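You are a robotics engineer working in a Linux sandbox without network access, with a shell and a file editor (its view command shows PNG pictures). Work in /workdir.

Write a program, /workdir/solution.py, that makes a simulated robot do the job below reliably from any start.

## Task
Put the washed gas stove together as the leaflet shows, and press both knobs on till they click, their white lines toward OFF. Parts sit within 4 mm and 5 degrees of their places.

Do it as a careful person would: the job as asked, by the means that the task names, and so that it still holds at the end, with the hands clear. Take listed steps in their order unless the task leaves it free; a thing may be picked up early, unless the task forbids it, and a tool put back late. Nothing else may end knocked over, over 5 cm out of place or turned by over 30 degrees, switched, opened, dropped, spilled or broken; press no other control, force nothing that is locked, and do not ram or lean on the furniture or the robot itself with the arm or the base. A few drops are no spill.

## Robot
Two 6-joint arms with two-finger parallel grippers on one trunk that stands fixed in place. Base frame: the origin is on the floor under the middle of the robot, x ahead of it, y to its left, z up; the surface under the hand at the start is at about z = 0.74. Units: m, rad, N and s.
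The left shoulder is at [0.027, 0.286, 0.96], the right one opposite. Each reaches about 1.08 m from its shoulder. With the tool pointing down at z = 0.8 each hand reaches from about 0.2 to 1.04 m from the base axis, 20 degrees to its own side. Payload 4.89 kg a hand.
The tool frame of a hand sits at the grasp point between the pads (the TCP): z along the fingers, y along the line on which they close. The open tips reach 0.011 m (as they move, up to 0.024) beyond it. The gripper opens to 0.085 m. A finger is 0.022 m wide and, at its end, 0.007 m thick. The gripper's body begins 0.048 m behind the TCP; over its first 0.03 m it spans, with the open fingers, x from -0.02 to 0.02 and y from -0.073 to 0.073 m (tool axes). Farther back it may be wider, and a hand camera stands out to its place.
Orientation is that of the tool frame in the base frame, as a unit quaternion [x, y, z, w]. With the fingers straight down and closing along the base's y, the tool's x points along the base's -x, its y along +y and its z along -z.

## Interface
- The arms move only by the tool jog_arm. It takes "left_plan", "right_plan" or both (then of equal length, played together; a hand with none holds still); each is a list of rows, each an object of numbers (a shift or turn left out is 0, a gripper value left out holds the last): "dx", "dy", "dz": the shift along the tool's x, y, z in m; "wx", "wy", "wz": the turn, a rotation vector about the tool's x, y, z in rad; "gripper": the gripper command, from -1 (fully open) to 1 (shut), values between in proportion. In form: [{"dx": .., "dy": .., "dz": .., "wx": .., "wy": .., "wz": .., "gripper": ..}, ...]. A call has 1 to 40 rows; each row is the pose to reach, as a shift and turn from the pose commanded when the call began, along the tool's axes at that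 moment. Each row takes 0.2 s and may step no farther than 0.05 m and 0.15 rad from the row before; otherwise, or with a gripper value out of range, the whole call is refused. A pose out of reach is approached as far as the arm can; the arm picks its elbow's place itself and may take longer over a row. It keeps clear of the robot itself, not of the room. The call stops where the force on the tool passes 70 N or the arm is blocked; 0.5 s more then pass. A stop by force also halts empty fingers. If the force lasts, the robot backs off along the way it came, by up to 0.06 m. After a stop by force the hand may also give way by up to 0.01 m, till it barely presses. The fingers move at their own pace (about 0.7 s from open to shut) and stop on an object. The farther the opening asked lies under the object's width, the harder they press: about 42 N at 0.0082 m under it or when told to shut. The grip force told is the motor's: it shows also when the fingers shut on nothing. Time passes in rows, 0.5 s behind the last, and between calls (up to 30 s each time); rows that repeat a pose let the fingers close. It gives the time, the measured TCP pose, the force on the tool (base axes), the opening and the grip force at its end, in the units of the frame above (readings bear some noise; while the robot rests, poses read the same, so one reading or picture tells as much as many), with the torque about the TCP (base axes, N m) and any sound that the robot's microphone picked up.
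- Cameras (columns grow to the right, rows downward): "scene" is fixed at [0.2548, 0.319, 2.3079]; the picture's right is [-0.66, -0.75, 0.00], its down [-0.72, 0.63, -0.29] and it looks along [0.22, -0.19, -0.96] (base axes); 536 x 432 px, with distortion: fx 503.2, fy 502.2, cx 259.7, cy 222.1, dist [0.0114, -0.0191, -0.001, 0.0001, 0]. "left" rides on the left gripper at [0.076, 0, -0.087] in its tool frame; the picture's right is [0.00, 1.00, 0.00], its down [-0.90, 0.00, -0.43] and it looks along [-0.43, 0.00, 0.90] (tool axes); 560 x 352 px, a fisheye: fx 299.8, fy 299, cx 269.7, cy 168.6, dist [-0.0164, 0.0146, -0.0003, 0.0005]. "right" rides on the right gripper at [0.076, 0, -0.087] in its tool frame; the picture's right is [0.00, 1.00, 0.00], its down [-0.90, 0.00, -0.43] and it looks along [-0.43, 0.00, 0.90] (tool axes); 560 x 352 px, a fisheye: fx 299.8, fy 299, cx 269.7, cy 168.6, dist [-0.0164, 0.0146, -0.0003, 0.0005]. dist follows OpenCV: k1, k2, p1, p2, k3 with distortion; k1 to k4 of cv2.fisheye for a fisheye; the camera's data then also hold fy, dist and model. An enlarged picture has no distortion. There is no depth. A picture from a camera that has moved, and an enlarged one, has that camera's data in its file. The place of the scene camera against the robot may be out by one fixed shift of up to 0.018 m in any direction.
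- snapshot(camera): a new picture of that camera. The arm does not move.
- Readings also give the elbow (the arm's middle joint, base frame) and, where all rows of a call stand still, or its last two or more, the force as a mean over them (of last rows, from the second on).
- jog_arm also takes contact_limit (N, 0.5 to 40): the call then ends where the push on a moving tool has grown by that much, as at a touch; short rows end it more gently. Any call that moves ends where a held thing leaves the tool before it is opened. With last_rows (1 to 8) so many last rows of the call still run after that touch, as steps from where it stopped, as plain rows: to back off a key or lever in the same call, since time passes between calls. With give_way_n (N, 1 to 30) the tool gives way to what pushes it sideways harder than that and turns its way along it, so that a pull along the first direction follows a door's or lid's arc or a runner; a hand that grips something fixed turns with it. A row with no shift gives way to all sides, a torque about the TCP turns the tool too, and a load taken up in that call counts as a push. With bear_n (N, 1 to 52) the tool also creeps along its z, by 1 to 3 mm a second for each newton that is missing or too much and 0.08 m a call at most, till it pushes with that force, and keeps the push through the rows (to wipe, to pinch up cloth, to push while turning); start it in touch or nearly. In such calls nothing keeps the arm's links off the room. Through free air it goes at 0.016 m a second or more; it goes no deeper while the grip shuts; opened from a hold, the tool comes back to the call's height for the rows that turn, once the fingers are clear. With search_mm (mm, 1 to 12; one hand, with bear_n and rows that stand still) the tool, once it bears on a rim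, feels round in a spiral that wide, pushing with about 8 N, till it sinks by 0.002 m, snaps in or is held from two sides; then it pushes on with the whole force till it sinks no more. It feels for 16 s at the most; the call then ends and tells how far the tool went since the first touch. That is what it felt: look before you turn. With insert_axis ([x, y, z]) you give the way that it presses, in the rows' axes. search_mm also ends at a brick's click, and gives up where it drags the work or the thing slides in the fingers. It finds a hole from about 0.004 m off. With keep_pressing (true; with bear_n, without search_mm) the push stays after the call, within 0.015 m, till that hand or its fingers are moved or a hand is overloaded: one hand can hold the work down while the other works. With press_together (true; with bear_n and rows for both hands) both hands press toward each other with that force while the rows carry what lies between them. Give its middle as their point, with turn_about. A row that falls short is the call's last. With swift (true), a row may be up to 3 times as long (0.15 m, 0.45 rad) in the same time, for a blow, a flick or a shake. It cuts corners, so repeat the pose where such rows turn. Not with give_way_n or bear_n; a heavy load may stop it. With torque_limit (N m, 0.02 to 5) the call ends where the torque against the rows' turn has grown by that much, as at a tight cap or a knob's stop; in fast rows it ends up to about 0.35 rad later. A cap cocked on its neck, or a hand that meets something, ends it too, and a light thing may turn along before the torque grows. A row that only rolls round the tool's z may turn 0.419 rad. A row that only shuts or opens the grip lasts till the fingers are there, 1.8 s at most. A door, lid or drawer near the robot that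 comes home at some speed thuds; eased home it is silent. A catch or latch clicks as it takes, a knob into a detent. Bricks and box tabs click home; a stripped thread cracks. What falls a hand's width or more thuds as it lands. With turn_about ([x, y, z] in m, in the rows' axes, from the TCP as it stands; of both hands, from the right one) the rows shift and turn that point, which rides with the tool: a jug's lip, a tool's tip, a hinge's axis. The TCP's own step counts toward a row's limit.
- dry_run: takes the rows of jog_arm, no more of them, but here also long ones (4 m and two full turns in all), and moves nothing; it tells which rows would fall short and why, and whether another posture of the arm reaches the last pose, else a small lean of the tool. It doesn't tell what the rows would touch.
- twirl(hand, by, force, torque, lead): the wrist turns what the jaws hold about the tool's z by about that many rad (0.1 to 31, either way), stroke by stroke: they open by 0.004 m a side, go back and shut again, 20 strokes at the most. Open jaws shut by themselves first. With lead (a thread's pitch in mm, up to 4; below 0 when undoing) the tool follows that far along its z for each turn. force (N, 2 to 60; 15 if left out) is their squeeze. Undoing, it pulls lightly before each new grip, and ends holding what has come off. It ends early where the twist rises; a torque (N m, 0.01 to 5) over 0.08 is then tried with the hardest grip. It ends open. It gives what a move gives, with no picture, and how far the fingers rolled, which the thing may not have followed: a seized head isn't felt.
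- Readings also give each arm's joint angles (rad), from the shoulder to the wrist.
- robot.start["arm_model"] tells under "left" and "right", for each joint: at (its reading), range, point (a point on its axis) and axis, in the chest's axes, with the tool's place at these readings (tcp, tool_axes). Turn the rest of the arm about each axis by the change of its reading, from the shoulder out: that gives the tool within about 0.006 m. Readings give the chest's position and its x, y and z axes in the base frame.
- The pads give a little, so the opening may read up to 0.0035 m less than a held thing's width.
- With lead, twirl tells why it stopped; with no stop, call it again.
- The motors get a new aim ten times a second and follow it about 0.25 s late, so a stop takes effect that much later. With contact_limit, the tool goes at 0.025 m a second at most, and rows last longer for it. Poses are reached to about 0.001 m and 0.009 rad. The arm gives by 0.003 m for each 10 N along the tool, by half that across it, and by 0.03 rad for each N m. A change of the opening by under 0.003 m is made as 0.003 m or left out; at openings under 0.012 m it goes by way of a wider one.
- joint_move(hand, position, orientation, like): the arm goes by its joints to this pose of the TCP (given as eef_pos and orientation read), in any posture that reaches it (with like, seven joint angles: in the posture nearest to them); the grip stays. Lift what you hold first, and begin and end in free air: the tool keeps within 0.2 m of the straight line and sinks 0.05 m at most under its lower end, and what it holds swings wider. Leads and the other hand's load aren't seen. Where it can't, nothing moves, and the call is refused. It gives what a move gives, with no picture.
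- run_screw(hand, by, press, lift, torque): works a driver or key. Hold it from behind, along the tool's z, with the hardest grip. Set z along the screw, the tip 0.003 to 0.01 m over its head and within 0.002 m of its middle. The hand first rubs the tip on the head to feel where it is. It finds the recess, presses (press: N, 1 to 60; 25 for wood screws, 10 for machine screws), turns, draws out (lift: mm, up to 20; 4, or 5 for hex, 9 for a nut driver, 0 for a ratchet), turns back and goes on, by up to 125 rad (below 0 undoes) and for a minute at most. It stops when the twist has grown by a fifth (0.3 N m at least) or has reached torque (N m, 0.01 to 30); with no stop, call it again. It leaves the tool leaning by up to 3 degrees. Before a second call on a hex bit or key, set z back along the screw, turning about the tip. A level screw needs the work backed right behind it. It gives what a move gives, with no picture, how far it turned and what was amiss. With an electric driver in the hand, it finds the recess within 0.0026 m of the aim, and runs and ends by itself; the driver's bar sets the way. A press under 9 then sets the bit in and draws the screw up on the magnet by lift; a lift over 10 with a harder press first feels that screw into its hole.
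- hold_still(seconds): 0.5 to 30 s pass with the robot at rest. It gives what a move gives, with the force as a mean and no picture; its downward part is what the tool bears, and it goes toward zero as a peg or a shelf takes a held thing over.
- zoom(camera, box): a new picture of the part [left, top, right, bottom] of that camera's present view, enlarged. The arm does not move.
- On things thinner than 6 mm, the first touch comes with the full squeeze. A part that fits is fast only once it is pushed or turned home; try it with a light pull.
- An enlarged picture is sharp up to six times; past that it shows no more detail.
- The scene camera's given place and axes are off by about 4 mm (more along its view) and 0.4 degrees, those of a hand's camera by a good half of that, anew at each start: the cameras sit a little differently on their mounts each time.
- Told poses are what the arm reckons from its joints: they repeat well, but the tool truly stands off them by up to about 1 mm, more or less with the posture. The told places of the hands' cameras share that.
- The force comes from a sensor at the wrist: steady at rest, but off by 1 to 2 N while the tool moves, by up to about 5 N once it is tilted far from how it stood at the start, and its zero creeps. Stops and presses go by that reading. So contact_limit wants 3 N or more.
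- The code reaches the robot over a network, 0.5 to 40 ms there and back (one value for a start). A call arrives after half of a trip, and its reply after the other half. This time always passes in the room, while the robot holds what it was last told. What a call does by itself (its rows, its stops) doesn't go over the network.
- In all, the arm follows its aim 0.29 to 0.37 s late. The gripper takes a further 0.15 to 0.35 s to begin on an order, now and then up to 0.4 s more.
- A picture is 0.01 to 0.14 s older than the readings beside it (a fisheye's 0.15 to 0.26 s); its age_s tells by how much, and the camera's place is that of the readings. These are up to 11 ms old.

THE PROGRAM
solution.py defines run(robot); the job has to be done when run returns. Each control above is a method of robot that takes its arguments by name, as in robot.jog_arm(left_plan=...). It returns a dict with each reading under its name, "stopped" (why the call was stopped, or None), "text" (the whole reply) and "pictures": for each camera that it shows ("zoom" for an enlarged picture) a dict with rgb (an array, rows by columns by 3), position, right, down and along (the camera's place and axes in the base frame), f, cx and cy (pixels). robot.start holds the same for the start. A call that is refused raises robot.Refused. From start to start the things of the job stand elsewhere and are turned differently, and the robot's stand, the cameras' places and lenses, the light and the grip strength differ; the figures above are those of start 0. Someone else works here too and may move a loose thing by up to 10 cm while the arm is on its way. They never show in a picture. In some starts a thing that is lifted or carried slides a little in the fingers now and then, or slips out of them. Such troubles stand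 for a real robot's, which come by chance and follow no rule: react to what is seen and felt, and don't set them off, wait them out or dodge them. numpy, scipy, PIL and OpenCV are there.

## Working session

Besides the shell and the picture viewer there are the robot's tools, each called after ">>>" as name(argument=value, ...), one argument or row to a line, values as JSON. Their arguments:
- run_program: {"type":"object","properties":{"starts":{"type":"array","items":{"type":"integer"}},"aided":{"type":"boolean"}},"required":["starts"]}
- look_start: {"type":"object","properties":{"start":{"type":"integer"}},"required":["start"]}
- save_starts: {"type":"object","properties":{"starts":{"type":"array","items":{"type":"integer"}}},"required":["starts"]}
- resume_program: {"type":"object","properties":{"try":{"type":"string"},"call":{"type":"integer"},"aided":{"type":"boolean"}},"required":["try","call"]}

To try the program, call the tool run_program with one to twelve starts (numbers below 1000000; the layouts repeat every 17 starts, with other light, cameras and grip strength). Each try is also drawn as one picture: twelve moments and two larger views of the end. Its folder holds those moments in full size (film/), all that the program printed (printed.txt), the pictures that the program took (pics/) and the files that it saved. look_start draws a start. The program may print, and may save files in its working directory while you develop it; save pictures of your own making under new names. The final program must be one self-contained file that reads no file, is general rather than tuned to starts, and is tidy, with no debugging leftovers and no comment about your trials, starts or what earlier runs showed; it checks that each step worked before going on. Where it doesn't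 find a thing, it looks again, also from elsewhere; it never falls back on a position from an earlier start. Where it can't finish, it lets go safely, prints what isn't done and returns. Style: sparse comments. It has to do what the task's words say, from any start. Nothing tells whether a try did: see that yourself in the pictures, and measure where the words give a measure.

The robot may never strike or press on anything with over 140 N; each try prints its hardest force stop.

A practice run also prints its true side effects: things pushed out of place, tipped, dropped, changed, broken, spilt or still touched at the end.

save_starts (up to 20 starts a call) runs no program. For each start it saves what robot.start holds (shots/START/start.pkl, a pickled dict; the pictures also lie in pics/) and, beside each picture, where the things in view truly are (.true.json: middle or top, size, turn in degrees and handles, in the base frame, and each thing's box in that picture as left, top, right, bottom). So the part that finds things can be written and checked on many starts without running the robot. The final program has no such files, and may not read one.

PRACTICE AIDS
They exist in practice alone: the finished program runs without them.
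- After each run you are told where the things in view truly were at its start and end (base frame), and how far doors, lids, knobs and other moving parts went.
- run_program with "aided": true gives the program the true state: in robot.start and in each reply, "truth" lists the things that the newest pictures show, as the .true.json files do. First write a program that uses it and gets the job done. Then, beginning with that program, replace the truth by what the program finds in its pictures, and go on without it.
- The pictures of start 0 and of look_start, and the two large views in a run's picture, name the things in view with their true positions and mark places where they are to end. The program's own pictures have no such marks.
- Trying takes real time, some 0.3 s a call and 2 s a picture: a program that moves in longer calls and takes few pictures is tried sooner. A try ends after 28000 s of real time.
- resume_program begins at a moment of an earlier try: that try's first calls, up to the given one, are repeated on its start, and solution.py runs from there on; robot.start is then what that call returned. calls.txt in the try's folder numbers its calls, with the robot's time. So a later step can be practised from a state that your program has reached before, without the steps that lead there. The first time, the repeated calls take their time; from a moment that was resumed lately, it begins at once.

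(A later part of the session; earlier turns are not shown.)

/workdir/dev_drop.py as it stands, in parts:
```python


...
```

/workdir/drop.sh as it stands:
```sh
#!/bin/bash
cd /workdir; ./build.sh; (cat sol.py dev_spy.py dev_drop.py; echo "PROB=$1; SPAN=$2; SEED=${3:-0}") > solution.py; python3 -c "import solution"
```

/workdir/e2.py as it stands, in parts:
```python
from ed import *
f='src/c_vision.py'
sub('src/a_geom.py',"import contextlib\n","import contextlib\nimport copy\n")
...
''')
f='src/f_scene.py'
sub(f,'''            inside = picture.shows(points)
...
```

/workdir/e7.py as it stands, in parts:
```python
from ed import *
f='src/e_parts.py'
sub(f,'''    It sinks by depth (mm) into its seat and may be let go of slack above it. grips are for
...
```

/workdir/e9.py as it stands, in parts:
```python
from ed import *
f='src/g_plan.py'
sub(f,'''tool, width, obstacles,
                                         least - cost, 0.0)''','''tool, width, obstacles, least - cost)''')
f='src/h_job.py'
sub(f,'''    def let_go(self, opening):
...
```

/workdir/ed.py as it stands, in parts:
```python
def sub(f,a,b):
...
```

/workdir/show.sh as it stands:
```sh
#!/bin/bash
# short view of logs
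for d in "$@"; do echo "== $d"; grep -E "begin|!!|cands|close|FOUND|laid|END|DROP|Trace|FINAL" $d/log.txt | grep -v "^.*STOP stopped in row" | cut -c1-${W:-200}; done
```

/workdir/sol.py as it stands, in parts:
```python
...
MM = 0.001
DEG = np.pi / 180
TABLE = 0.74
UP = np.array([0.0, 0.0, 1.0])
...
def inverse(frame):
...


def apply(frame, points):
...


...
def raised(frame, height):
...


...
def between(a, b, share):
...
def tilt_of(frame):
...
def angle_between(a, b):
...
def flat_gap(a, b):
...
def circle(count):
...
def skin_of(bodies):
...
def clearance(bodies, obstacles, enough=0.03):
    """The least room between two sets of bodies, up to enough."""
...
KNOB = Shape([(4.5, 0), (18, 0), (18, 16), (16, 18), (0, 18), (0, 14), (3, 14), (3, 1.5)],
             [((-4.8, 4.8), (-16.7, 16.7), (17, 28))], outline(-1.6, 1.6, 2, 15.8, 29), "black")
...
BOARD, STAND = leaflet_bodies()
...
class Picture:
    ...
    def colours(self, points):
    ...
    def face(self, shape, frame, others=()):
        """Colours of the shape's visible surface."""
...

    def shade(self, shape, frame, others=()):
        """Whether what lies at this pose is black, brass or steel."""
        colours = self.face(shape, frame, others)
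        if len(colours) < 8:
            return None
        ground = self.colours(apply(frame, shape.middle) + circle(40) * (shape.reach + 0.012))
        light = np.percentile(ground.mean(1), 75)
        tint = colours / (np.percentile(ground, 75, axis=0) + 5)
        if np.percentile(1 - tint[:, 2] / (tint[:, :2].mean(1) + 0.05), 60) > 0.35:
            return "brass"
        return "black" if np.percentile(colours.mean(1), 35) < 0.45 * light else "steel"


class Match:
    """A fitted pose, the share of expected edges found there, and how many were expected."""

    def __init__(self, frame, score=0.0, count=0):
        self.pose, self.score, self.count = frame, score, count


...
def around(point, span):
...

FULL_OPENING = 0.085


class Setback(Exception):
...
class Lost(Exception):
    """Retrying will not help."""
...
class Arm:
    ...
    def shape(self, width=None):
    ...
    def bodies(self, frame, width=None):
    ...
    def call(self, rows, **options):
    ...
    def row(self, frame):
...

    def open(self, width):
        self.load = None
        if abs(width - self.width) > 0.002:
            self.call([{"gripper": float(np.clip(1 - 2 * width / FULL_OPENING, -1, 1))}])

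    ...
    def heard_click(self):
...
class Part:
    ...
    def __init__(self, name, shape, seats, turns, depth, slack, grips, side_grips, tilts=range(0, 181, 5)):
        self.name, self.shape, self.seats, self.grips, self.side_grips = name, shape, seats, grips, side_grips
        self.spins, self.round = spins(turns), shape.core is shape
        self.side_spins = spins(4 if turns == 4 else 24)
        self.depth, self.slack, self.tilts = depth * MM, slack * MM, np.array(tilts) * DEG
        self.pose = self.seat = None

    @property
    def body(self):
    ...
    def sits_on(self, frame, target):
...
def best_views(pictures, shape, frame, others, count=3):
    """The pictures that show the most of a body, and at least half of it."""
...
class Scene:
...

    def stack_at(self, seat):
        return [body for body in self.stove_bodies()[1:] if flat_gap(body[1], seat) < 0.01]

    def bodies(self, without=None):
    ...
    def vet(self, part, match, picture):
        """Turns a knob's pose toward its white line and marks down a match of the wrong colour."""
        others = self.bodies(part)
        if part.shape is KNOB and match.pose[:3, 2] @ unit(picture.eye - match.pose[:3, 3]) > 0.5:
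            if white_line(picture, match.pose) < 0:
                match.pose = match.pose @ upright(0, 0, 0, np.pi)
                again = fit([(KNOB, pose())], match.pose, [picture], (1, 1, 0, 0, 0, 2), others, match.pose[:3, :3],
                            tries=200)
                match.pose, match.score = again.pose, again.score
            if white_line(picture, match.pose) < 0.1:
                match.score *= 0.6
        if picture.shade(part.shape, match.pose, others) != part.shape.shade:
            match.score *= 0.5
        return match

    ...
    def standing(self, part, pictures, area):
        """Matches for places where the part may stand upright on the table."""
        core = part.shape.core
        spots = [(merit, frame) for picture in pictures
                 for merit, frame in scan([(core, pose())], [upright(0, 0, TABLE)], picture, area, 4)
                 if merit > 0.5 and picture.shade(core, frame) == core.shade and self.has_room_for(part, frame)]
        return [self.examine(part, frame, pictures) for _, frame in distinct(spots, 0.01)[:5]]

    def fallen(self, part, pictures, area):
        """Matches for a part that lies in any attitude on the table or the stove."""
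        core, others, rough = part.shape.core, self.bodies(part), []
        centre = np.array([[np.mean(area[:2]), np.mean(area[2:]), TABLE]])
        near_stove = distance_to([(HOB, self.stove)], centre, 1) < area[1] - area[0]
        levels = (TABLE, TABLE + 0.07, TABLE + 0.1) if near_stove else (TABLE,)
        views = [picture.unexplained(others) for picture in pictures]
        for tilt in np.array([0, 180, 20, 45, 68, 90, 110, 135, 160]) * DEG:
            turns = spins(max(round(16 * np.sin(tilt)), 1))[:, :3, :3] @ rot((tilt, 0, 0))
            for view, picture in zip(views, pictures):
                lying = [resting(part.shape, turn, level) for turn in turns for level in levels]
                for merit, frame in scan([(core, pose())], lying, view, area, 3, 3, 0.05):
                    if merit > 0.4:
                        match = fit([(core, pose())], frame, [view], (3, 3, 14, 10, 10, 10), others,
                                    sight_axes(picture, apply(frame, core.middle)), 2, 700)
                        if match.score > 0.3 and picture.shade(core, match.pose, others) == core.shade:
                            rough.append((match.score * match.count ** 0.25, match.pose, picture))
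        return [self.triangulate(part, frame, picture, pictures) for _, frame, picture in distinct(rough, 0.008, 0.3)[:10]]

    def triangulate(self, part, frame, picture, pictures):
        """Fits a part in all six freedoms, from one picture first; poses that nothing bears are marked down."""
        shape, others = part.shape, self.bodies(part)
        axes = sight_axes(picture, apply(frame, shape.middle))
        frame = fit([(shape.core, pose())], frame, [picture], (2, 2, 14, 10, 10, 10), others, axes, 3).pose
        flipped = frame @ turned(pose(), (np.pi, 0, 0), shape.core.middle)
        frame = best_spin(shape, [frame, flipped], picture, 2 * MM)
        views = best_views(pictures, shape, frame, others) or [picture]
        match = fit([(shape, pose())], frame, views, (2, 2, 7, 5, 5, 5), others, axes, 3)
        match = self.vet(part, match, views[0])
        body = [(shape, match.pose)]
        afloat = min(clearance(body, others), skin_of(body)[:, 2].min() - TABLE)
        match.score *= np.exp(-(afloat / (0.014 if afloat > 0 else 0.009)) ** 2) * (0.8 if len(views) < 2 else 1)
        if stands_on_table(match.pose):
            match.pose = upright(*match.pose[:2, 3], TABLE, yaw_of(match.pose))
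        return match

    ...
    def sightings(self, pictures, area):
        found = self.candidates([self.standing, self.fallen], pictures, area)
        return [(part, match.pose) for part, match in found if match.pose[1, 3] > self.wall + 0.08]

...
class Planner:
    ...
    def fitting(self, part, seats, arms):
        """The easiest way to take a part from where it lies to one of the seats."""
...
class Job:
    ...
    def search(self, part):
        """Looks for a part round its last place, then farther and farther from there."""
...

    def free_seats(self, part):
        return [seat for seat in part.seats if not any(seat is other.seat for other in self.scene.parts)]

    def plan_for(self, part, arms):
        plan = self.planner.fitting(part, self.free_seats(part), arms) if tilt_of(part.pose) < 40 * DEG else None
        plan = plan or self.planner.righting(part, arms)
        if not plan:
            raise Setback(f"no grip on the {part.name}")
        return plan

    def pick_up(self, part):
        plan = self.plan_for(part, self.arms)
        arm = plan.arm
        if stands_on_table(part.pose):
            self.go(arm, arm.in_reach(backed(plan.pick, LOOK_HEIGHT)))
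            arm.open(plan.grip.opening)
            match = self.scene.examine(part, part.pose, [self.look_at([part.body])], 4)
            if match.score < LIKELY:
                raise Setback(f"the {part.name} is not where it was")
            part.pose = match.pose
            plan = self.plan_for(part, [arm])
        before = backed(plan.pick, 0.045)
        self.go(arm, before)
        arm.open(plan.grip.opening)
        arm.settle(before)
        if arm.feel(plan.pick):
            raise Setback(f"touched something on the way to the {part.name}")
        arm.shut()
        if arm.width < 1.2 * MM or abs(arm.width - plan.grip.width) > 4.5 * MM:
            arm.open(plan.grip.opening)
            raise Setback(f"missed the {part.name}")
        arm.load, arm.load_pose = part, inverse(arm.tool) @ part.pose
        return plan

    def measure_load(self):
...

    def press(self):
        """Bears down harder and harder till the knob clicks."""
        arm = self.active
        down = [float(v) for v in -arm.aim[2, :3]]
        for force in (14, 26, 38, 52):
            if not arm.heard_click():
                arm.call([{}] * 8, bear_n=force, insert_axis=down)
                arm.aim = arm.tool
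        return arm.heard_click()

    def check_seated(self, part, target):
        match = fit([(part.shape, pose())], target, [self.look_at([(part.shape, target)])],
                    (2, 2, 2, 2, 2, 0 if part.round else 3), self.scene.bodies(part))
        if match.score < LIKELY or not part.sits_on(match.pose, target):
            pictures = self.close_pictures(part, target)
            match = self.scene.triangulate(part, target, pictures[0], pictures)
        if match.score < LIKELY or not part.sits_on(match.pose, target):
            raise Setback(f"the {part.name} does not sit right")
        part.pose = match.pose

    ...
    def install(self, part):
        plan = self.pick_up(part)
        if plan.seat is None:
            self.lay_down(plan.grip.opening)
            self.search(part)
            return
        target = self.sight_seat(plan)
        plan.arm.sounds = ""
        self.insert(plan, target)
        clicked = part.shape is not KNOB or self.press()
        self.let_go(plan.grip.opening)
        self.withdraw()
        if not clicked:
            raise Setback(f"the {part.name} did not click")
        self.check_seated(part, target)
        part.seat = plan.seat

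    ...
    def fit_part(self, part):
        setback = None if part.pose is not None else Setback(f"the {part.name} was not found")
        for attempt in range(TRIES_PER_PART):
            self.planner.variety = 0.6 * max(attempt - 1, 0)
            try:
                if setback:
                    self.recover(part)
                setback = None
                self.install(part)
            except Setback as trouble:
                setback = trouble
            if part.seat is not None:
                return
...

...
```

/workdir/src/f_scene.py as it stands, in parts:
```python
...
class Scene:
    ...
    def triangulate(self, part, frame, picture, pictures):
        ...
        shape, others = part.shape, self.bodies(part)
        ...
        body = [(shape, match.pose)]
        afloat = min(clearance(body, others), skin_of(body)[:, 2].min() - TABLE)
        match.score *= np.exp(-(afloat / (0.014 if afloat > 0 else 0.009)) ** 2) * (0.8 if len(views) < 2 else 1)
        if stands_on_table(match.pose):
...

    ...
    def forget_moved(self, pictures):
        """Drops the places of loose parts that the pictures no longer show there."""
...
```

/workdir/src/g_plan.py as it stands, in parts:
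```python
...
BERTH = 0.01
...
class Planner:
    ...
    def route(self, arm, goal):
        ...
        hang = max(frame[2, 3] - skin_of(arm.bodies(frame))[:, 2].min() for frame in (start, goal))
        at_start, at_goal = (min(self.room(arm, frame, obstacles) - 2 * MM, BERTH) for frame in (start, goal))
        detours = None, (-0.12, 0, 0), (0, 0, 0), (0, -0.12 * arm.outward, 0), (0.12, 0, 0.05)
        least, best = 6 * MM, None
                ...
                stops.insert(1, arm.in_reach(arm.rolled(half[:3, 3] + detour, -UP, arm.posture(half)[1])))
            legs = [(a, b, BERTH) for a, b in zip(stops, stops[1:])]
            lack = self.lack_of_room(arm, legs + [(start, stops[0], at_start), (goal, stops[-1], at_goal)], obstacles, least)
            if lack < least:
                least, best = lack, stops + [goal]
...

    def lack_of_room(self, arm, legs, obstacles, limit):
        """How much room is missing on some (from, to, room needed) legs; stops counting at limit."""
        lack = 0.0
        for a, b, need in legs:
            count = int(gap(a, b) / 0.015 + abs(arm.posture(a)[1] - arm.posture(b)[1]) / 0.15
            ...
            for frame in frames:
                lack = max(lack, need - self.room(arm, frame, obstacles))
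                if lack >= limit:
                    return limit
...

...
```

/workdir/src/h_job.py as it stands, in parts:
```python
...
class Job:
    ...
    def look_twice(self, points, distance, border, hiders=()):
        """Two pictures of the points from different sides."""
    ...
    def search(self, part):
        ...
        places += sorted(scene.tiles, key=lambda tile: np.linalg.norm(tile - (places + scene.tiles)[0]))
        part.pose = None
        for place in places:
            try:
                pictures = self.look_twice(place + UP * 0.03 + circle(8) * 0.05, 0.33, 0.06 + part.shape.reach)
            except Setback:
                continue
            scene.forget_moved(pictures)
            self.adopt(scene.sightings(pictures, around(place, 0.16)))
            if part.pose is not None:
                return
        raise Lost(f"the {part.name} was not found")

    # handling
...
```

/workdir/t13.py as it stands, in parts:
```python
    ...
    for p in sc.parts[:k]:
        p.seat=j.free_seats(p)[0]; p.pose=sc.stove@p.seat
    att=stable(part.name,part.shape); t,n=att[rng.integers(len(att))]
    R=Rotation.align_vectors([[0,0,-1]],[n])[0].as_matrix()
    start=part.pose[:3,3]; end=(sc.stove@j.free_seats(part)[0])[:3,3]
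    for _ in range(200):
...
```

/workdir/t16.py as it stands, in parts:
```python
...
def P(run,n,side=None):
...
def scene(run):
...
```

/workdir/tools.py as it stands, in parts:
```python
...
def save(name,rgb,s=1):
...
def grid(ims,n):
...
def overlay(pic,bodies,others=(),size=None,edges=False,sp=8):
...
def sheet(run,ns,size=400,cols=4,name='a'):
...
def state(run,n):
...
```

```bash
cd /workdir; cat > e10.py <<'E'
from ed import *
f='src/g_plan.py'
sub(f,'''        at_start, at_goal = (min(self.room(arm, frame, obstacles) - 2 * MM, BERTH) for frame in (start, goal))
''','''        ends = [(frame, self.room(arm, frame, obstacles) - 2 * MM) for frame in (start, goal)]
''')
sub(f,'''            legs = [(a, b, BERTH) for a, b in zip(stops, stops[1:])]
            lack = self.lack_of_room(arm, legs + [(start, stops[0], at_start), (goal, stops[-1], at_goal)], obstacles, least)
''','''            legs = list(zip(stops, stops[1:])) + [(start, stops[0]), (goal, stops[-1])]
            lack = self.lack_of_room(arm, legs, ends, obstacles, least)
''')
sub(f,'''    def lack_of_room(self, arm, legs, obstacles, limit):
        """How much room is missing on some (from, to, room needed) legs; stops counting at limit."""
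        lack = 0.0
        for a, b, need in legs:''','''    def lack_of_room(self, arm, legs, ends, obstacles, limit):
        """How much room is missing on some legs, up to limit. Near the (pose, room) ends less will do."""
        lack = 0.0
        for a, b in legs:''')
sub(f,'''                lack = max(lack, need - self.room(arm, frame, obstacles))
''','''                need = min([BERTH] + [room + 0.3 * flat_gap(frame, end) + 0.03 * angle_between(frame, end)
                                      for end, room in ends])
                lack = max(lack, need - self.room(arm, frame, obstacles))
''')
f='src/f_scene.py'
sub(f,'''        afloat = min(clearance(body, others), skin_of(body)[:, 2].min() - TABLE)
''','''        bearers = [other for other in others if other[0] not in (BOARD[0], STAND[0])]
        afloat = min(clearance(body, bearers), skin_of(body)[:, 2].min() - TABLE)
''')
f='src/h_job.py'
sub(f,'''        part.pose = None
        for place in places:
            try:
                pictures = self.look_twice(place + UP * 0.03 + circle(8) * 0.05, 0.33, 0.06 + part.shape.reach)
            except Setback:
                continue
            scene.forget_moved(pictures)
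''','''        part.pose, looked = None, 0
        for place in places:
            try:
                pictures = self.look_twice(place + UP * 0.03 + circle(8) * 0.05, 0.33, 0.06 + part.shape.reach)
            except Setback:
                continue
            looked += 1
            scene.forget_moved(pictures)
''')
sub(f,'''        raise Lost(f"the {part.name} was not found")
''','''        raise (Lost if looked > len(places) / 2 else Setback)(f"the {part.name} was not found")
''')
E
python3 e10.py; ./build.sh; python3 t22.py | tail -1; cat dev_drop.py | head -5; ./drop.sh 0.45 "(0.1,0.98)" 1
```

```text
3


_follow=Arm.follow; _dropped={}; _rng=None
def follow(self,frames,**o):
    global _rng
```

>>> run_program(
  starts=[10,13],
  aided=true,
)

```text
start 10: the program ran to its end; ended at 2135 s after 698 calls; force stops 0; side effects: none; picture: runs/021_start10/film.png
truly, at the start (base frame, m): gas stove middle [0.781, 0.009, 0.783], turned -90.0 degrees; large drip pan middle [0.622, 0.384, 0.748], turned -86.0 degrees; large burner base middle [0.641, 0.524, 0.753], turned 62.0 degrees; large flame ring middle [0.986, 0.361, 0.749], turned 135.0 degrees; large burner cap middle [0.965, 0.459, 0.748], turned 2.0 degrees; large pan support middle [0.83, 0.405, 0.771], turned -172.0 degrees; small drip pan middle [0.684, -0.336, 0.748], turned 179.0 degrees; small burner base middle [0.615, -0.449, 0.753], turned 118.0 degrees; small flame ring middle [0.884, -0.47, 0.749], turned 150.0 degrees; small burner cap middle [0.802, -0.535, 0.748], turned 33.0 degrees; small pan support middle [0.908, -0.317, 0.771], turned 85.0 degrees; stove knob middle [0.751, 0.583, 0.754], turned 3.0 degrees; stove knob middle [0.898, -0.564,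 0.754], turned -47.0 degrees
truly, at the end (base frame, m): gas stove middle [0.781, 0.009, 0.783], turned -90.0 degrees; large drip pan middle [0.798, 0.127, 0.816], turned -101.0 degrees; large burner base middle [0.799, 0.127, 0.825], turned 18.0 degrees; large flame ring middle [0.799, 0.127, 0.84], turned 120.0 degrees; large burner cap middle [0.799, 0.127, 0.85], turned -25.0 degrees; large pan support middle [0.799, 0.125, 0.84], turned 91.0 degrees; small drip pan middle [0.801, -0.11, 0.816], turned -165.0 degrees; small burner base middle [0.801, -0.109, 0.825], turned 149.0 degrees; small flame ring middle [0.8, -0.109, 0.84], turned -179.0 degrees; small burner cap middle [0.801, -0.109, 0.85], turned 93.0 degrees; small pan support middle [0.801, -0.11, 0.84], turned -179.0 degrees; stove knob middle [0.751, 0.583, 0.754], turned 3.0 degrees; stove knob middle [0.671, 0.06, 0.825], turned -89.0 degrees
Stopped: the first knob was not found.
Not fitted: first knob, second knob.

start 13: the program ran to its end; ended at 958 s after 263 calls; force stops 0; side effects: none; picture: runs/021_start13/film.png
truly, at the start (base frame, m): gas stove middle [0.535, 0.067, 0.783], turned -87.0 degrees; large drip pan middle [0.565, 0.5, 0.748], turned -108.0 degrees; large burner base middle [0.427, 0.692, 0.753], turned -6.0 degrees; large flame ring middle [0.668, 0.665, 0.749], turned -71.0 degrees; large burner cap middle [0.531, 0.661, 0.748], turned 152.0 degrees; large pan support middle [0.797, 0.478, 0.771], turned 3.0 degrees; small drip pan middle [0.503, -0.43, 0.748], turned 109.0 degrees; small burner base middle [0.656, -0.465, 0.753], turned -115.0 degrees; small flame ring middle [0.483, -0.265, 0.749], turned 51.0 degrees; small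 burner cap middle [0.668, -0.377, 0.748], turned 158.0 degrees; small pan support middle [0.82, -0.219, 0.771], turned 0.0 degrees; stove knob middle [0.934, 0.51, 0.754], turned -99.0 degrees; stove knob middle [0.735, -0.386, 0.754], turned 106.0 degrees; leaflet middle [0.97, 0.081, 0.873], turned -96.0 degrees
truly, at the end (base frame, m): gas stove middle [0.535, 0.067, 0.783], turned -87.0 degrees; large drip pan middle [0.547, 0.186, 0.816], turned -144.0 degrees; large burner base middle [0.547, 0.186, 0.825], turned -78.0 degrees; large flame ring middle [0.668, 0.665, 0.749], turned -71.0 degrees; large burner cap middle [0.531, 0.661, 0.748], turned 152.0 degrees; large pan support middle [0.797, 0.478, 0.771], turned 3.0 degrees; small drip pan middle [0.561, -0.049, 0.816], turned 150.0 degrees; small burner base middle [0.615, -0.12, 0.828], turned -116.0 degrees; small flame ring middle [0.483, -0.265, 0.749], turned 51.0 degrees; small burner cap middle [0.668, -0.377, 0.748], turned 158.0 degrees; small pan support middle [0.82, -0.219, 0.771], turned 0.0 degrees; stove knob middle [0.934, 0.51, 0.754], turned -99.0 degrees; stove knob middle [0.735, -0.386, 0.754], turned 106.0 degrees
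Stopped: the small burner base was not found.
Not fitted: small burner base, large flame ring, small flame ring, large burner cap, small burner cap, large pan support, small pan support, first knob, second knob.
```

```bash
cd /workdir; W=170 ./show.sh runs/021_start* | grep -v -E "cands|close"; cat runs/021_start*/printed.txt
```

```text
== runs/021_start10
[34 p19 48s] begin ['(0.2 2.0 -1.4)', '(-0.2 -0.6 -0.2)'] stove (782.4 7.5) (-89.3) leaf (1158.9 16.0) wall -0.799 missing [] cpu 36
[162 p44 314s] DROP large burner cap (960.2 458.0 822.0)
[162 p44 314s] !! go Setback dev drop lastfit 0.94
[176 p50 365s] FOUND large burner cap (965.7 434.4 748.0) tilt 0 err(-0.3 -0.6 0.0) tilt 0.0/0
[202 p55 422s] DROP small burner cap (821.3 -184.1 867.9)
[202 p55 422s] !! go Setback dev drop lastfit 0.94
[212 p59 468s] FOUND small burner cap (811.4 -300.5 748.0) tilt 0 err(-1.6 -0.5 0.0) tilt 0.0/0
[245 p64 526s] DROP large pan support (819.3 477.4 858.3)
[245 p64 526s] !! go Setback dev drop lastfit 0.82
[255 p68 570s] FOUND large pan support (817.0 479.7 771.3) tilt 0 err(0.0 -1.3 0.3) tilt 0.0/0 dyaw 0.5
[315 p79 692s] !! install Setback the right arm fell short lastfit 0.73
[325 p83 737s] FOUND first knob (671.4 -44.8 825.0) tilt 0 err(-0.6 -0.8 0.0) tilt 0.0/0 dyaw -0.1
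[346 p85 771s] !! install Setback the right arm fell short lastfit 0.74
[356 p89 815s] FOUND first knob (671.5 -44.9 825.0) tilt 0 err(-0.5 -0.9 -0.0) tilt 0.3/0 dyaw 0.0
[374 p91 847s] !! install Setback the right arm fell short lastfit 0.74
[384 p95 891s] FOUND first knob (671.5 -44.8 824.8) tilt 0 err(-0.5 -0.8 -0.2) tilt 0.3/0 dyaw -0.1
[402 p97 922s] !! install Setback the right arm fell short lastfit 0.72
[412 p101 966s] FOUND first knob (671.5 -44.7 824.9) tilt 0 err(-0.5 -0.7 -0.1) tilt 0.3/0 dyaw 0.2
[434 p103 1007s] !! install Setback the left arm fell short lastfit 0.74
[444 p107 1052s] FOUND first knob (671.0 59.2 824.7) tilt 1 err(-0.0 -0.8 -0.3) tilt 0.7/0 dyaw -0.1
[461 p109 1088s] !! install Setback the right arm fell short lastfit 0.79
[471 p113 1132s] FOUND first knob (671.5 -45.0 824.6) tilt 0 err(-0.5 -1.0 -0.4) tilt 0.4/0 dyaw 1.1
[492 p115 1166s] !! install Setback the right arm fell short lastfit 0.78
[502 p119 1211s] FOUND first knob (671.5 -44.9 825.3) tilt 0 err(-0.5 -0.9 0.3) tilt 0.3/0 dyaw 0.2
[520 p121 1247s] !! install Setback the left arm fell short lastfit 0.81
[530 p125 1295s] FOUND first knob (671.7 -45.2 824.5) tilt 1 err(-0.3 -1.2 -0.5) tilt 1.0/0 dyaw -0.1
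[547 p127 1330s] !! install Setback the left arm fell short lastfit 0.78
[557 p131 1378s] FOUND first knob (671.8 -45.0 825.1) tilt 1 err(-0.2 -1.0 0.1) tilt 0.6/0 dyaw 0.6
[575 p133 1410s] !! install Setback the right arm fell short lastfit 0.79
[585 p137 1454s] FOUND first knob (671.6 -45.1 824.9) tilt 1 err(-0.4 -1.1 -0.1) tilt 1.3/0 dyaw -1.5
[604 p139 1492s] !! install Setback the left arm fell short lastfit 0.83
[698 p179 2134s] END cpu 1030
== runs/021_start13
[34 p19 48s] begin ['(1.8 -0.1 0.6)', '(1.9 0.6 -2.9)'] stove (537.3 67.7) (-86.9) leaf (970.0 81.2) wall -0.696 missing [] cpu 35
[45 p20 97s] DROP large drip pan (565.2 500.3 843.4)
[45 p20 97s] !! go Setback dev drop lastfit 0.70
[55 p24 139s] FOUND large drip pan (566.6 501.4 748.0) tilt 0 err(0.6 -0.6 0.0) tilt 0.0/0
[83 p29 190s] DROP small drip pan (520.6 -377.3 832.2)
[83 p29 190s] !! go Setback dev drop lastfit 0.84
[93 p33 231s] FOUND small drip pan (504.9 -427.8 748.0) tilt 0 err(0.9 0.2 0.0) tilt 0.0/0
[140 p42 321s] DROP small burner base (587.5 -48.7 858.3)
[140 p42 321s] !! go Setback dev drop lastfit 0.91
[263 p98 958s] END cpu 569
Stopped: the first knob was not found.
Not fitted: first knob, second knob.
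Stopped: the small burner base was not found.
Not fitted: small burner base, large flame ring, small flame ring, large burner cap, small burner cap, large pan support, small pan support, first knob, second knob.
```

```bash
cd /workdir; sed -n '/PICK first knob/,/FOUND/p' runs/021_start10/log.txt | head -14 | cut -c1-200; sed -n '/DROP small burner base/,$p' runs/021_start13/log.txt | head -12 | cut -c1-250; sed -n '/^\[604/,$p' runs/021_start10/log.txt | head -8 | cut -c1-250;  python3 -c "
from tools import *
sheet('021_start13',[43,44,45,46],size=480)"
```

```text
[303 p77 667s] PICK first knob right cost 1.1/0.0 roll (-61.6 19.9) w 10.0 fit 0.70 err(-0.2 -1.6 -1.0) tilt 0.0/0 dyaw 0.8 off (-0.1 0.6 0.1)
[306 p78 677s]   seat 0.75 n373 (-0.5 2.2 0.0) view (24.7 0.2 36.5)
[308 p79 679s]   load 0.73 n344 shift (-0.6 0.8 -0.3) turn (0.2 0.6 0.4) err(-0.5 -0.6 -0.2) tilt 0.5/0 dyaw -0.5
[311 p79 684s]   feel True (-0.2 0.2 3.2) [-0.2 -0.3  0.7]
[311 p79 684s]   inserted (-0.1 0.3 1.7)
[313 p79 688s] SOUND heard snap
[313 p79 688s]   press True [-7. -2. 25.]
[315 p79 692s] !! install Setback the right arm fell short lastfit 0.73
[321 p81 702s]   cands 1 ['fknob 0.78 (671.2 -45.7 824.5) t0'] cpu 230
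[325 p83 737s]   close (671.4 -44.8 825.0) fknob 0.76 t0;
[325 p83 737s] FOUND first knob (671.4 -44.8 825.0) tilt 0 err(-0.6 -0.8 0.0) tilt 0.0/0 dyaw -0.1
[333 p83 751s] PICK first knob right cost 0.3/0.0 roll (19.9 19.9) w 10.0 fit 0.76 err(-0.6 -0.8 0.0) tilt 0.0/0 dyaw -0.1 off (0.1 0.5 -0.3)
[334 p83 753s] SOUND heard pop
[335 p84 753s]   seat 0.72 n380 (-0.3 2.0 0.0) view (25.0 0.3 36.0)
[140 p42 321s] DROP small burner base (587.5 -48.7 858.3)
[140 p42 321s] !! go Setback dev drop lastfit 0.91
[146 p44 330s]   cands 2 ['sbase 0.67 (616.2 -119.3 827.8) t63', 'sbase 0.41 (623.9 -128.9 834.3) t116'] cpu 129
[150 p46 365s]   close (623.2 -129.4 835.3) sbase 0.36 t116; sbase 0.36 t64;
[156 p48 377s]   cands 0 [] cpu 162
[160 p50 413s]   cands 1 ['sbase 0.42 (371.9 78.1 835.9) t92'] cpu 194
[164 p52 448s]   close (376.5 74.9 845.7) sbase 0.06 t87;
[169 p54 458s]   cands 0 [] cpu 229
[173 p56 494s]   cands 1 ['sbase 0.41 (298.8 -335.9 758.3) t90'] cpu 262
[177 p58 530s]   close (302.2 -335.0 772.6) sbase 0.04 t102;
[182 p60 541s]   cands 0 [] cpu 297
[186 p62 576s]   cands 0 [] cpu 331
[604 p139 1492s] !! install Setback the left arm fell short lastfit 0.83
[610 p141 1501s]   cands 0 [] cpu 570
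[614 p143 1536s]   cands 3 ['fknob 0.37 (673.3 57.2 827.7) t157', 'fknob 0.36 (674.2 62.2 828.7) t133'] cpu 603
[618 p145 1572s]   close (671.6 59.2 812.0) fknob 0.16 t177; fknob 0.06 t153;
[623 p147 1583s]   cands 0 [] cpu 635
[628 p149 1624s]   cands 0 [] cpu 665
[633 p151 1664s]   cands 0 [] cpu 695
[638 p153 1704s]   cands 0 [] cpu 726
```

View /workdir/v/a.png

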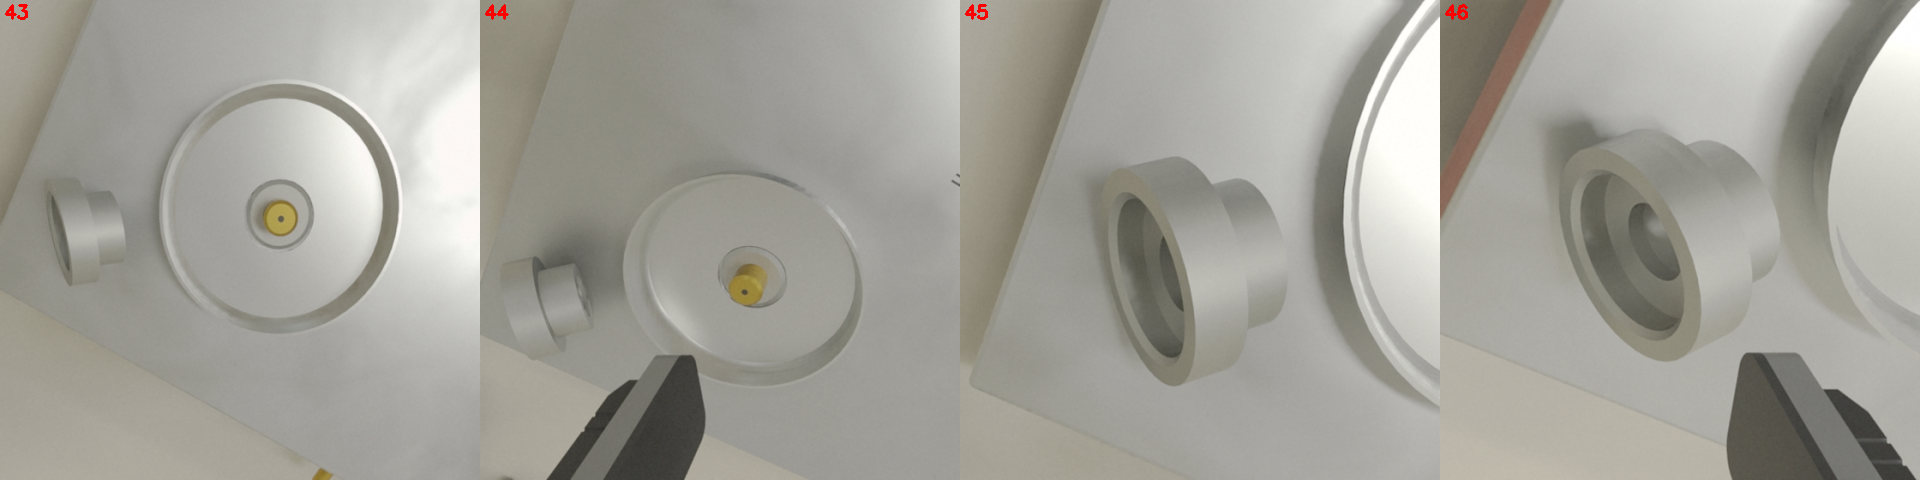

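```bash
cd /workdir; cat > t23.py <<'E'
from t16 import *
def ratio(pic,shape,frame,others=()):
    c=pic.face(shape,frame,others); g=pic.colours(apply(frame,shape.middle)+circle(40)*(shape.reach+.012))
    return np.round([np.percentile(c.mean(1),35),np.percentile(c.mean(1),75),np.percentile(g.mean(1),75),np.percentile(g.mean(1),50)]),pic.shade(shape,frame,others)
run='021_start13'; j=state(run,140); sc=j.scene; part=sc.parts[3]; part.pose=None
pics=[P(run,43,'right'),P(run,44,'right')]
ms=sorted(sc.fallen(part,pics,around((.587,-.048),.16)),key=lambda m:-m.score); f=ms[0].pose; print(ms[0].score,tilt_of(f)/DEG)
cl=[P(run,45,'right'),P(run,46,'right')]
m=sc.triangulate(part,f,cl[0],cl); print(m.score,[ratio(p,part.shape,m.pose) for p in pics+cl])
run='021_start10'; j=state(run,604); sc=j.scene; part=sc.parts[10]; f=part.pose; part.pose=None
pics=[P(run,140,'left'),P(run,141,'left')]
print(np.round(f,3)); m=sc.triangulate(part,f,pics[0],pics); print(m.score,m.count,[ratio(p,part.shape,m.pose) for p in pics])
ms=sorted(sc.fallen(part,pics,around(f[:2,3],.16)),key=lambda m:-m.score); print([round(m.score,2) for m in ms])
save('a',grid([overlay(p,[(part.shape,m.pose)],edges=True,size=700) for p in pics],2))
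j=state(run,315); a=j.active; print(np.round(a.aim,4))
E
python3 t23.py
```

```text
0.6667063476759727 63.231556660543376
0.3570408157672273 [(array([ 80., 123., 104., 100.], dtype=float32), 'steel'), (array([ 94., 111., 107., 103.], dtype=float32), 'steel'), (array([ 54.,  98., 141., 122.], dtype=float32), 'black'), (array([ 60.,  92., 145., 133.], dtype=float32), 'black')]
[[ 0.011  1.     0.003  0.672]
 [-1.     0.011  0.003  0.059]
 [ 0.003 -0.003  1.     0.81 ]
 [ 0.     0.     0.     1.   ]]
0.7979742343929808 228.25 [(array([ 29.,  37., 126., 108.], dtype=float32), 'black'), (array([ 18.,  32., 102.,  99.], dtype=float32), 'black')]
[np.float64(0.79), np.float64(0.27), np.float64(0.26), np.float64(0.21), np.float64(0.16), np.float64(0.15), np.float64(0.09), np.float64(0.0), np.float64(0.0), np.float64(0.0)]
[[-0.9999 -0.01    0.012   0.6702]
 [-0.01    0.9999  0.0061 -0.0448]
 [-0.012   0.0059 -0.9999  0.92  ]
 [ 0.      0.      0.      1.    ]]
```

View /workdir/v/a.png

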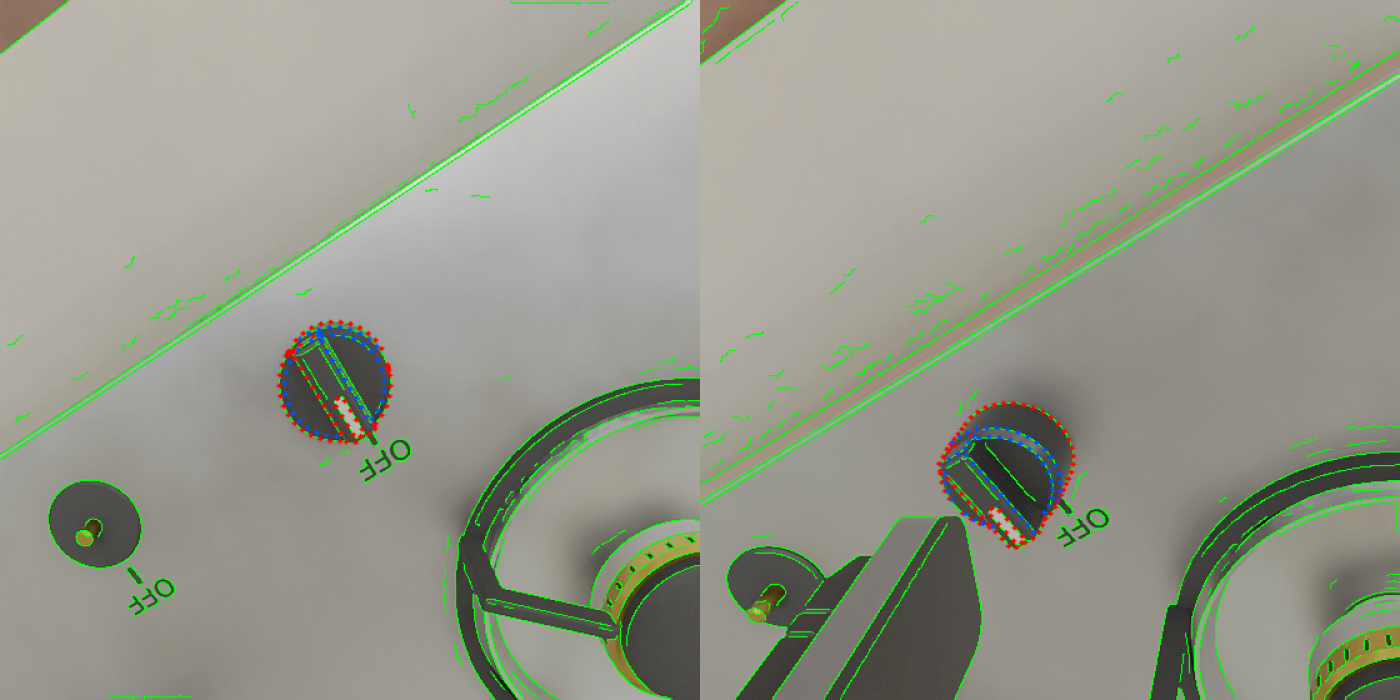

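```bash
cd /workdir; cat > e11.py <<'E'
from ed import *
f='src/c_vision.py'
between(f,"    def shade(self","class Match",'''    def shows_colour_of(self, shape, frame, others=()):
        """Whether what lies at this pose may be black, brass or steel, as the shape is."""
        colours = self.face(shape, frame, others)
        if len(colours) < 8:
            return False
        ground = self.colours(apply(frame, shape.middle) + circle(40) * (shape.reach + 0.012))
        tint = colours / (np.percentile(ground, 75, axis=0) + 5)
        if np.percentile(1 - tint[:, 2] / (tint[:, :2].mean(1) + 0.05), 60) > 0.35:
            return shape.shade == "brass"
        dark, bright = np.percentile(colours.mean(1), (35, 75)) / (np.percentile(ground.mean(1), 75) + 1)
        return {"black": dark < 0.45, "steel": bright > 0.45, "brass": False}[shape.shade]


''')
f='src/f_scene.py'
sub(f,"if picture.shade(part.shape, match.pose, others) != part.shape.shade:","if not picture.shows_colour_of(part.shape, match.pose, others):")
sub(f,"picture.shade(core, frame) == core.shade","picture.shows_colour_of(core, frame)")
sub(f,"picture.shade(core, match.pose, others) == core.shade","picture.shows_colour_of(core, match.pose, others)")
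sub(f,'''    def triangulate(self''','''    def seated(self, part, pictures, _area):
        """Matches for a part that sits on one of its free seats."""
        frames = [self.stove @ seat for seat in self.free_seats(part)]
        return [self.triangulate(part, frame, picture, pictures) for frame in frames
                for picture in best_views(pictures, part.shape, frame, self.bodies(part), 1)]

    def triangulate(self''')
sub(f,"[self.standing, self.fallen]","[self.standing, self.fallen, self.seated]")
sub(f,'''    def stack_at(self''','''    def free_seats(self, part):
        return [seat for seat in part.seats if not any(seat is other.seat for other in self.parts)]

    def stack_at(self''')
f='src/d_arm.py'
sub(f,"FULL_OPENING = 0.085\n","FULL_OPENING = 0.085\nGIVE = 0.3 * MM  # How far the arm yields to each newton.\n")
sub(f,'''    def open(self, width):''','''    def ease_off(self):
        """Rises till the tool hardly bears on anything."""
        for _ in range(5):
            self.aim = self.tool
            push = self.reading[self.side + "_wrist_force"][2]
            if push < 6:
                break
            self.call([self.row(raised(self.aim, 0.7 * GIVE * push))] * 2)

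    def open(self, width):''')
f='src/e_parts.py'
sub(f,"        self.pose = self.seat = None\n","        self.pose = self.seat = None\n        self.latched = shape is not KNOB\n")
f='src/h_job.py'
between(f,"    def free_seats(","    def plan_for","")
sub(f,"        plan = self.planner.fitting(part, self.free_seats(part), arms) if tilt_of(part.pose) < 40 * DEG else None\n","        seats = self.scene.free_seats(part)\n        plan = self.planner.fitting(part, seats, arms) if tilt_of(part.pose) < 40 * DEG else None\n")
between(f,"    def press(self)","    def check_seated",'''    def press(self):
        """Bears down harder and harder till the knob clicks."""
        arm = self.active
        down = [float(v) for v in -arm.aim[2, :3]]
        for force in (14, 26, 38, 52):
            if not arm.heard_click():
                arm.call([{}] * 8, bear_n=force, insert_axis=down)
        arm.ease_off()
        return arm.heard_click()

''')
sub(f,'''        clicked = part.shape is not KNOB or self.press()
''','''        part.latched = part.shape is not KNOB or self.press()
''')
sub(f,"        if not clicked:","        if not part.latched:")
sub(f,'''        arm.load, arm.load_pose = part, inverse(arm.tool) @ part.pose
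''','''        arm.load, arm.load_pose = part, inverse(arm.tool) @ part.pose
        part.latched = part.shape is not KNOB
''')
sub(f,'''        self.search(part)

    def fit_part''','''        self.search(part)
        for seat in self.scene.free_seats(part) if part.latched else ():
            if part.sits_on(part.pose, self.scene.stove @ seat):
                part.seat = seat

    def fit_part''')
sub(f,'''                setback = None
                self.install(part)
''','''                setback = None
                if part.seat is None:
                    self.install(part)
''')
sub('t13.py',"j.free_seats(p)[0]; p","sc.free_seats(p)[0]; p")
sub('t13.py',"j.free_seats(part)","sc.free_seats(part)")
E
python3 e11.py; sed -i 's/j\.free_seats/j.scene.free_seats/g' t8.py; ./drop.sh 0.5 "(0.3,0.98)" 2; grep -n "\.shade(" sol.py
```

```text
(no output)
```

>>> run_program(
  starts=[10,13],
  aided=true,
)

```text
start 10: the program ran to its end; ended at 789 s after 229 calls; force stops 0; side effects: none; picture: runs/022_start10/film.png
truly, at the start (base frame, m): gas stove middle [0.781, 0.009, 0.783], turned -90.0 degrees; large drip pan middle [0.622, 0.384, 0.748], turned -86.0 degrees; large burner base middle [0.641, 0.524, 0.753], turned 62.0 degrees; large flame ring middle [0.986, 0.361, 0.749], turned 135.0 degrees; large burner cap middle [0.965, 0.459, 0.748], turned 2.0 degrees; large pan support middle [0.83, 0.405, 0.771], turned -172.0 degrees; small drip pan middle [0.684, -0.336, 0.748], turned 179.0 degrees; small burner base middle [0.615, -0.449, 0.753], turned 118.0 degrees; small flame ring middle [0.884, -0.47, 0.749], turned 150.0 degrees; small burner cap middle [0.802, -0.535, 0.748], turned 33.0 degrees; small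 pan support middle [0.908, -0.317, 0.771], turned 85.0 degrees; stove knob middle [0.751, 0.583, 0.754], turned 3.0 degrees; stove knob middle [0.898, -0.564, 0.754], turned -47.0 degrees
truly, at the end (base frame, m): gas stove middle [0.781, 0.009, 0.783], turned -90.0 degrees; large drip pan middle [0.799, 0.127, 0.816], turned -100.0 degrees; large burner base middle [0.799, 0.127, 0.825], turned 18.0 degrees; large flame ring middle [0.986, 0.361, 0.749], turned 135.0 degrees; large burner cap middle [0.965, 0.459, 0.748], turned 2.0 degrees; large pan support middle [0.83, 0.405, 0.771], turned -172.0 degrees; small drip pan middle [0.801, -0.109, 0.816], turned -166.0 degrees; small burner base middle [0.835, -0.253, 0.753], turned 50.0 degrees; small flame ring middle [0.884, -0.47, 0.749], turned 150.0 degrees; small burner cap middle [0.802, -0.535, 0.748], turned 33.0 degrees; small pan support middle [0.908, -0.317, 0.771], turned 85.0 degrees; stove knob middle [0.751, 0.583, 0.754], turned 3.0 degrees; stove knob middle [0.898, -0.564, 0.754], turned -47.0 degrees
Stopped: no grip on the small burner base.
Not fitted: small burner base, large flame ring, small flame ring, large burner cap, small burner cap, large pan support, small pan support, first knob, second knob.

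start 13: the program ran to its end; ended at 1314 s after 537 calls; force stops 0; side effects: none; picture: runs/022_start13/film.png
truly, at the start (base frame, m): gas stove middle [0.535, 0.067, 0.783], turned -87.0 degrees; large drip pan middle [0.565, 0.5, 0.748], turned -108.0 degrees; large burner base middle [0.427, 0.692, 0.753], turned -6.0 degrees; large flame ring middle [0.668, 0.665, 0.749], turned -71.0 degrees; large burner cap middle [0.531, 0.661, 0.748], turned 152.0 degrees; large pan support middle [0.797, 0.478, 0.771], turned 3.0 degrees; small drip pan middle [0.503, -0.43, 0.748], turned 109.0 degrees; small burner base middle [0.656, -0.465, 0.753], turned -115.0 degrees; small flame ring middle [0.483, -0.265, 0.749], turned 51.0 degrees; small burner cap middle [0.668, -0.377, 0.748], turned 158.0 degrees; small pan support middle [0.82, -0.219, 0.771], turned 0.0 degrees; stove knob middle [0.934, 0.51, 0.754], turned -99.0 degrees; stove knob middle [0.735, -0.386, 0.754], turned 106.0 degrees; leaflet middle [0.97, 0.081, 0.873], turned -96.0 degrees
truly, at the end (base frame, m): gas stove middle [0.535, 0.067, 0.783], turned -87.0 degrees; large drip pan middle [0.548, 0.186, 0.816], turned -134.0 degrees; large burner base middle [0.547, 0.187, 0.825], turned 79.0 degrees; large flame ring middle [0.548, 0.187, 0.84], turned -118.0 degrees; large burner cap middle [0.547, 0.187, 0.85], turned 52.0 degrees; large pan support middle [0.547, 0.186, 0.84], turned -87.0 degrees; small drip pan middle [0.56, -0.049, 0.816], turned 141.0 degrees; small burner base middle [0.56, -0.049, 0.825], turned -82.0 degrees; small flame ring middle [0.56, -0.049, 0.84], turned 69.0 degrees; small burner cap middle [0.56, -0.049, 0.85], turned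 -175.0 degrees; small pan support middle [0.56, -0.05, 0.84], turned 3.0 degrees; stove knob middle [0.423, 0.113, 0.825], turned -88.0 degrees; stove knob middle [0.429, 0.01, 0.825], turned -88.0 degrees
The stove is put together.
```

```bash
cd /workdir; W=170 ./show.sh runs/022_start* | grep -v -E "cands|close|dev drop"; grep press runs/022_start*/log.txt
```

```text
== runs/022_start10
[34 p19 49s] begin ['(0.2 1.9 -1.3)', '(-0.5 -0.7 -0.2)'] stove (782.5 7.4) (-89.3) leaf (1159.8 15.7) wall -0.798 missing [] cpu 40
[67 p24 140s] DROP small drip pan (731.1 -212.1 838.9)
[77 p28 183s] FOUND small drip pan (704.3 -280.2 748.0) tilt 0 err(-0.7 -1.2 0.0) tilt 0.0/0
[128 p37 278s] DROP small burner base (770.0 -195.4 852.2)
[138 p41 322s] FOUND small burner base (835.1 -253.6 753.5) tilt 180 err(0.1 -0.6 0.5) tilt 179.7/180
[138 p41 322s] !! plan_for Setback no grip on the small burner base lastfit 0.04
[147 p45 369s] FOUND small burner base (835.1 -253.7 753.5) tilt 180 err(0.1 -0.7 0.5) tilt 179.6/180
[147 p45 369s] !! plan_for Setback no grip on the small burner base lastfit 0.04
[156 p49 415s] FOUND small burner base (835.0 -253.6 753.7) tilt 180 err(0.0 -0.6 0.7) tilt 179.7/180
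[156 p49 415s] !! plan_for Setback no grip on the small burner base lastfit 0.01
[165 p53 461s] FOUND small burner base (835.0 -253.7 753.7) tilt 180 err(-0.0 -0.7 0.7) tilt 179.7/180
[165 p53 461s] !! plan_for Setback no grip on the small burner base lastfit 0.04
[174 p57 507s] FOUND small burner base (835.1 -253.7 753.6) tilt 179 err(0.1 -0.7 0.6) tilt 179.5/180
[174 p57 507s] !! plan_for Setback no grip on the small burner base lastfit 0.01
[183 p61 552s] FOUND small burner base (835.2 -253.8 753.1) tilt 180 err(0.2 -0.8 0.1) tilt 179.7/180
[183 p61 552s] !! plan_for Setback no grip on the small burner base lastfit 0.03
[192 p65 598s] FOUND small burner base (834.9 -253.8 753.6) tilt 179 err(-0.1 -0.8 0.6) tilt 179.3/180
[192 p65 598s] !! plan_for Setback no grip on the small burner base lastfit 0.03
[201 p69 644s] FOUND small burner base (835.1 -253.9 753.7) tilt 180 err(0.1 -0.9 0.7) tilt 179.7/180
[201 p69 644s] !! plan_for Setback no grip on the small burner base lastfit 0.04
[210 p73 690s] FOUND small burner base (835.2 -253.8 753.5) tilt 180 err(0.2 -0.8 0.5) tilt 179.7/180
[210 p73 690s] !! plan_for Setback no grip on the small burner base lastfit 0.01
[219 p77 735s] FOUND small burner base (834.9 -253.7 754.0) tilt 180 err(-0.1 -0.7 1.0) tilt 179.6/180
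[219 p77 735s] !! plan_for Setback no grip on the small burner base lastfit 0.04
[228 p81 782s] FOUND small burner base (835.1 -253.9 753.7) tilt 180 err(0.1 -0.9 0.7) tilt 179.7/180
[228 p81 782s] !! plan_for Setback no grip on the small burner base lastfit 0.01
[229 p81 789s] END cpu 534
== runs/022_start13
[34 p19 49s] begin ['(1.4 0.0 0.6)', '(2.1 0.7 -2.8)'] stove (537.9 68.1) (-87.1) leaf (970.3 81.5) wall -0.695 missing [] cpu 38
[44 p20 98s] DROP large drip pan (571.0 359.5 846.2)
[54 p24 141s] FOUND large drip pan (569.8 423.9 748.0) tilt 0 err(0.8 -0.1 0.0) tilt 0.0/0
[101 p33 231s] DROP large burner base (547.0 331.2 850.9)
[111 p37 275s] FOUND large burner base (537.7 501.1 753.1) tilt 180 err(0.7 0.1 0.1) tilt 179.9/180
[122 p37 307s]   laid (615.1 451.3 784.9) lean 76
[131 p41 352s] FOUND large burner base (590.8 478.8 753.0) tilt 0 err(0.8 -0.2 0.0) tilt 0.0/0
[179 p50 441s] DROP large flame ring (660.4 611.7 833.2)
[189 p54 485s] FOUND large flame ring (668.2 660.4 749.0) tilt 0 err(0.2 0.4 0.0) tilt 0.0/0
[234 p63 568s] DROP large burner cap (557.6 473.2 847.0)
[244 p67 612s] FOUND large burner cap (536.6 604.5 748.2) tilt 180 err(0.6 0.5 0.2) tilt 179.9/180
[254 p67 643s]   laid (696.8 631.0 782.5) lean 71
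[263 p71 689s] FOUND large burner cap (675.3 595.3 748.0) tilt 0 err(0.3 0.3 0.0) tilt 0.0/0
[357 p88 861s] DROP first knob (780.4 384.6 904.1)
[371 p94 938s] FOUND first knob (699.1 557.1 754.0) tilt 0 err(0.1 0.1 0.0) tilt 0.0/0 dyaw 0.6
[442 p110 1105s] FOUND small burner cap (559.7 -49.4 851.9) tilt 1 err(-0.3 -0.4 1.9) tilt 0.9/0
[460 p118 1168s] FOUND small pan support (559.7 -47.9 839.8) tilt 0 err(-0.3 0.1 -0.2) tilt 0.1/0 dyaw 0.7
[537 p140 1314s] END cpu 413
runs/022_start13/log.txt:[394 p97 985s]   press True [0. 0. 3.]
runs/022_start13/log.txt:[418 p101 1033s]   press True [-2.  0.  4.]
```

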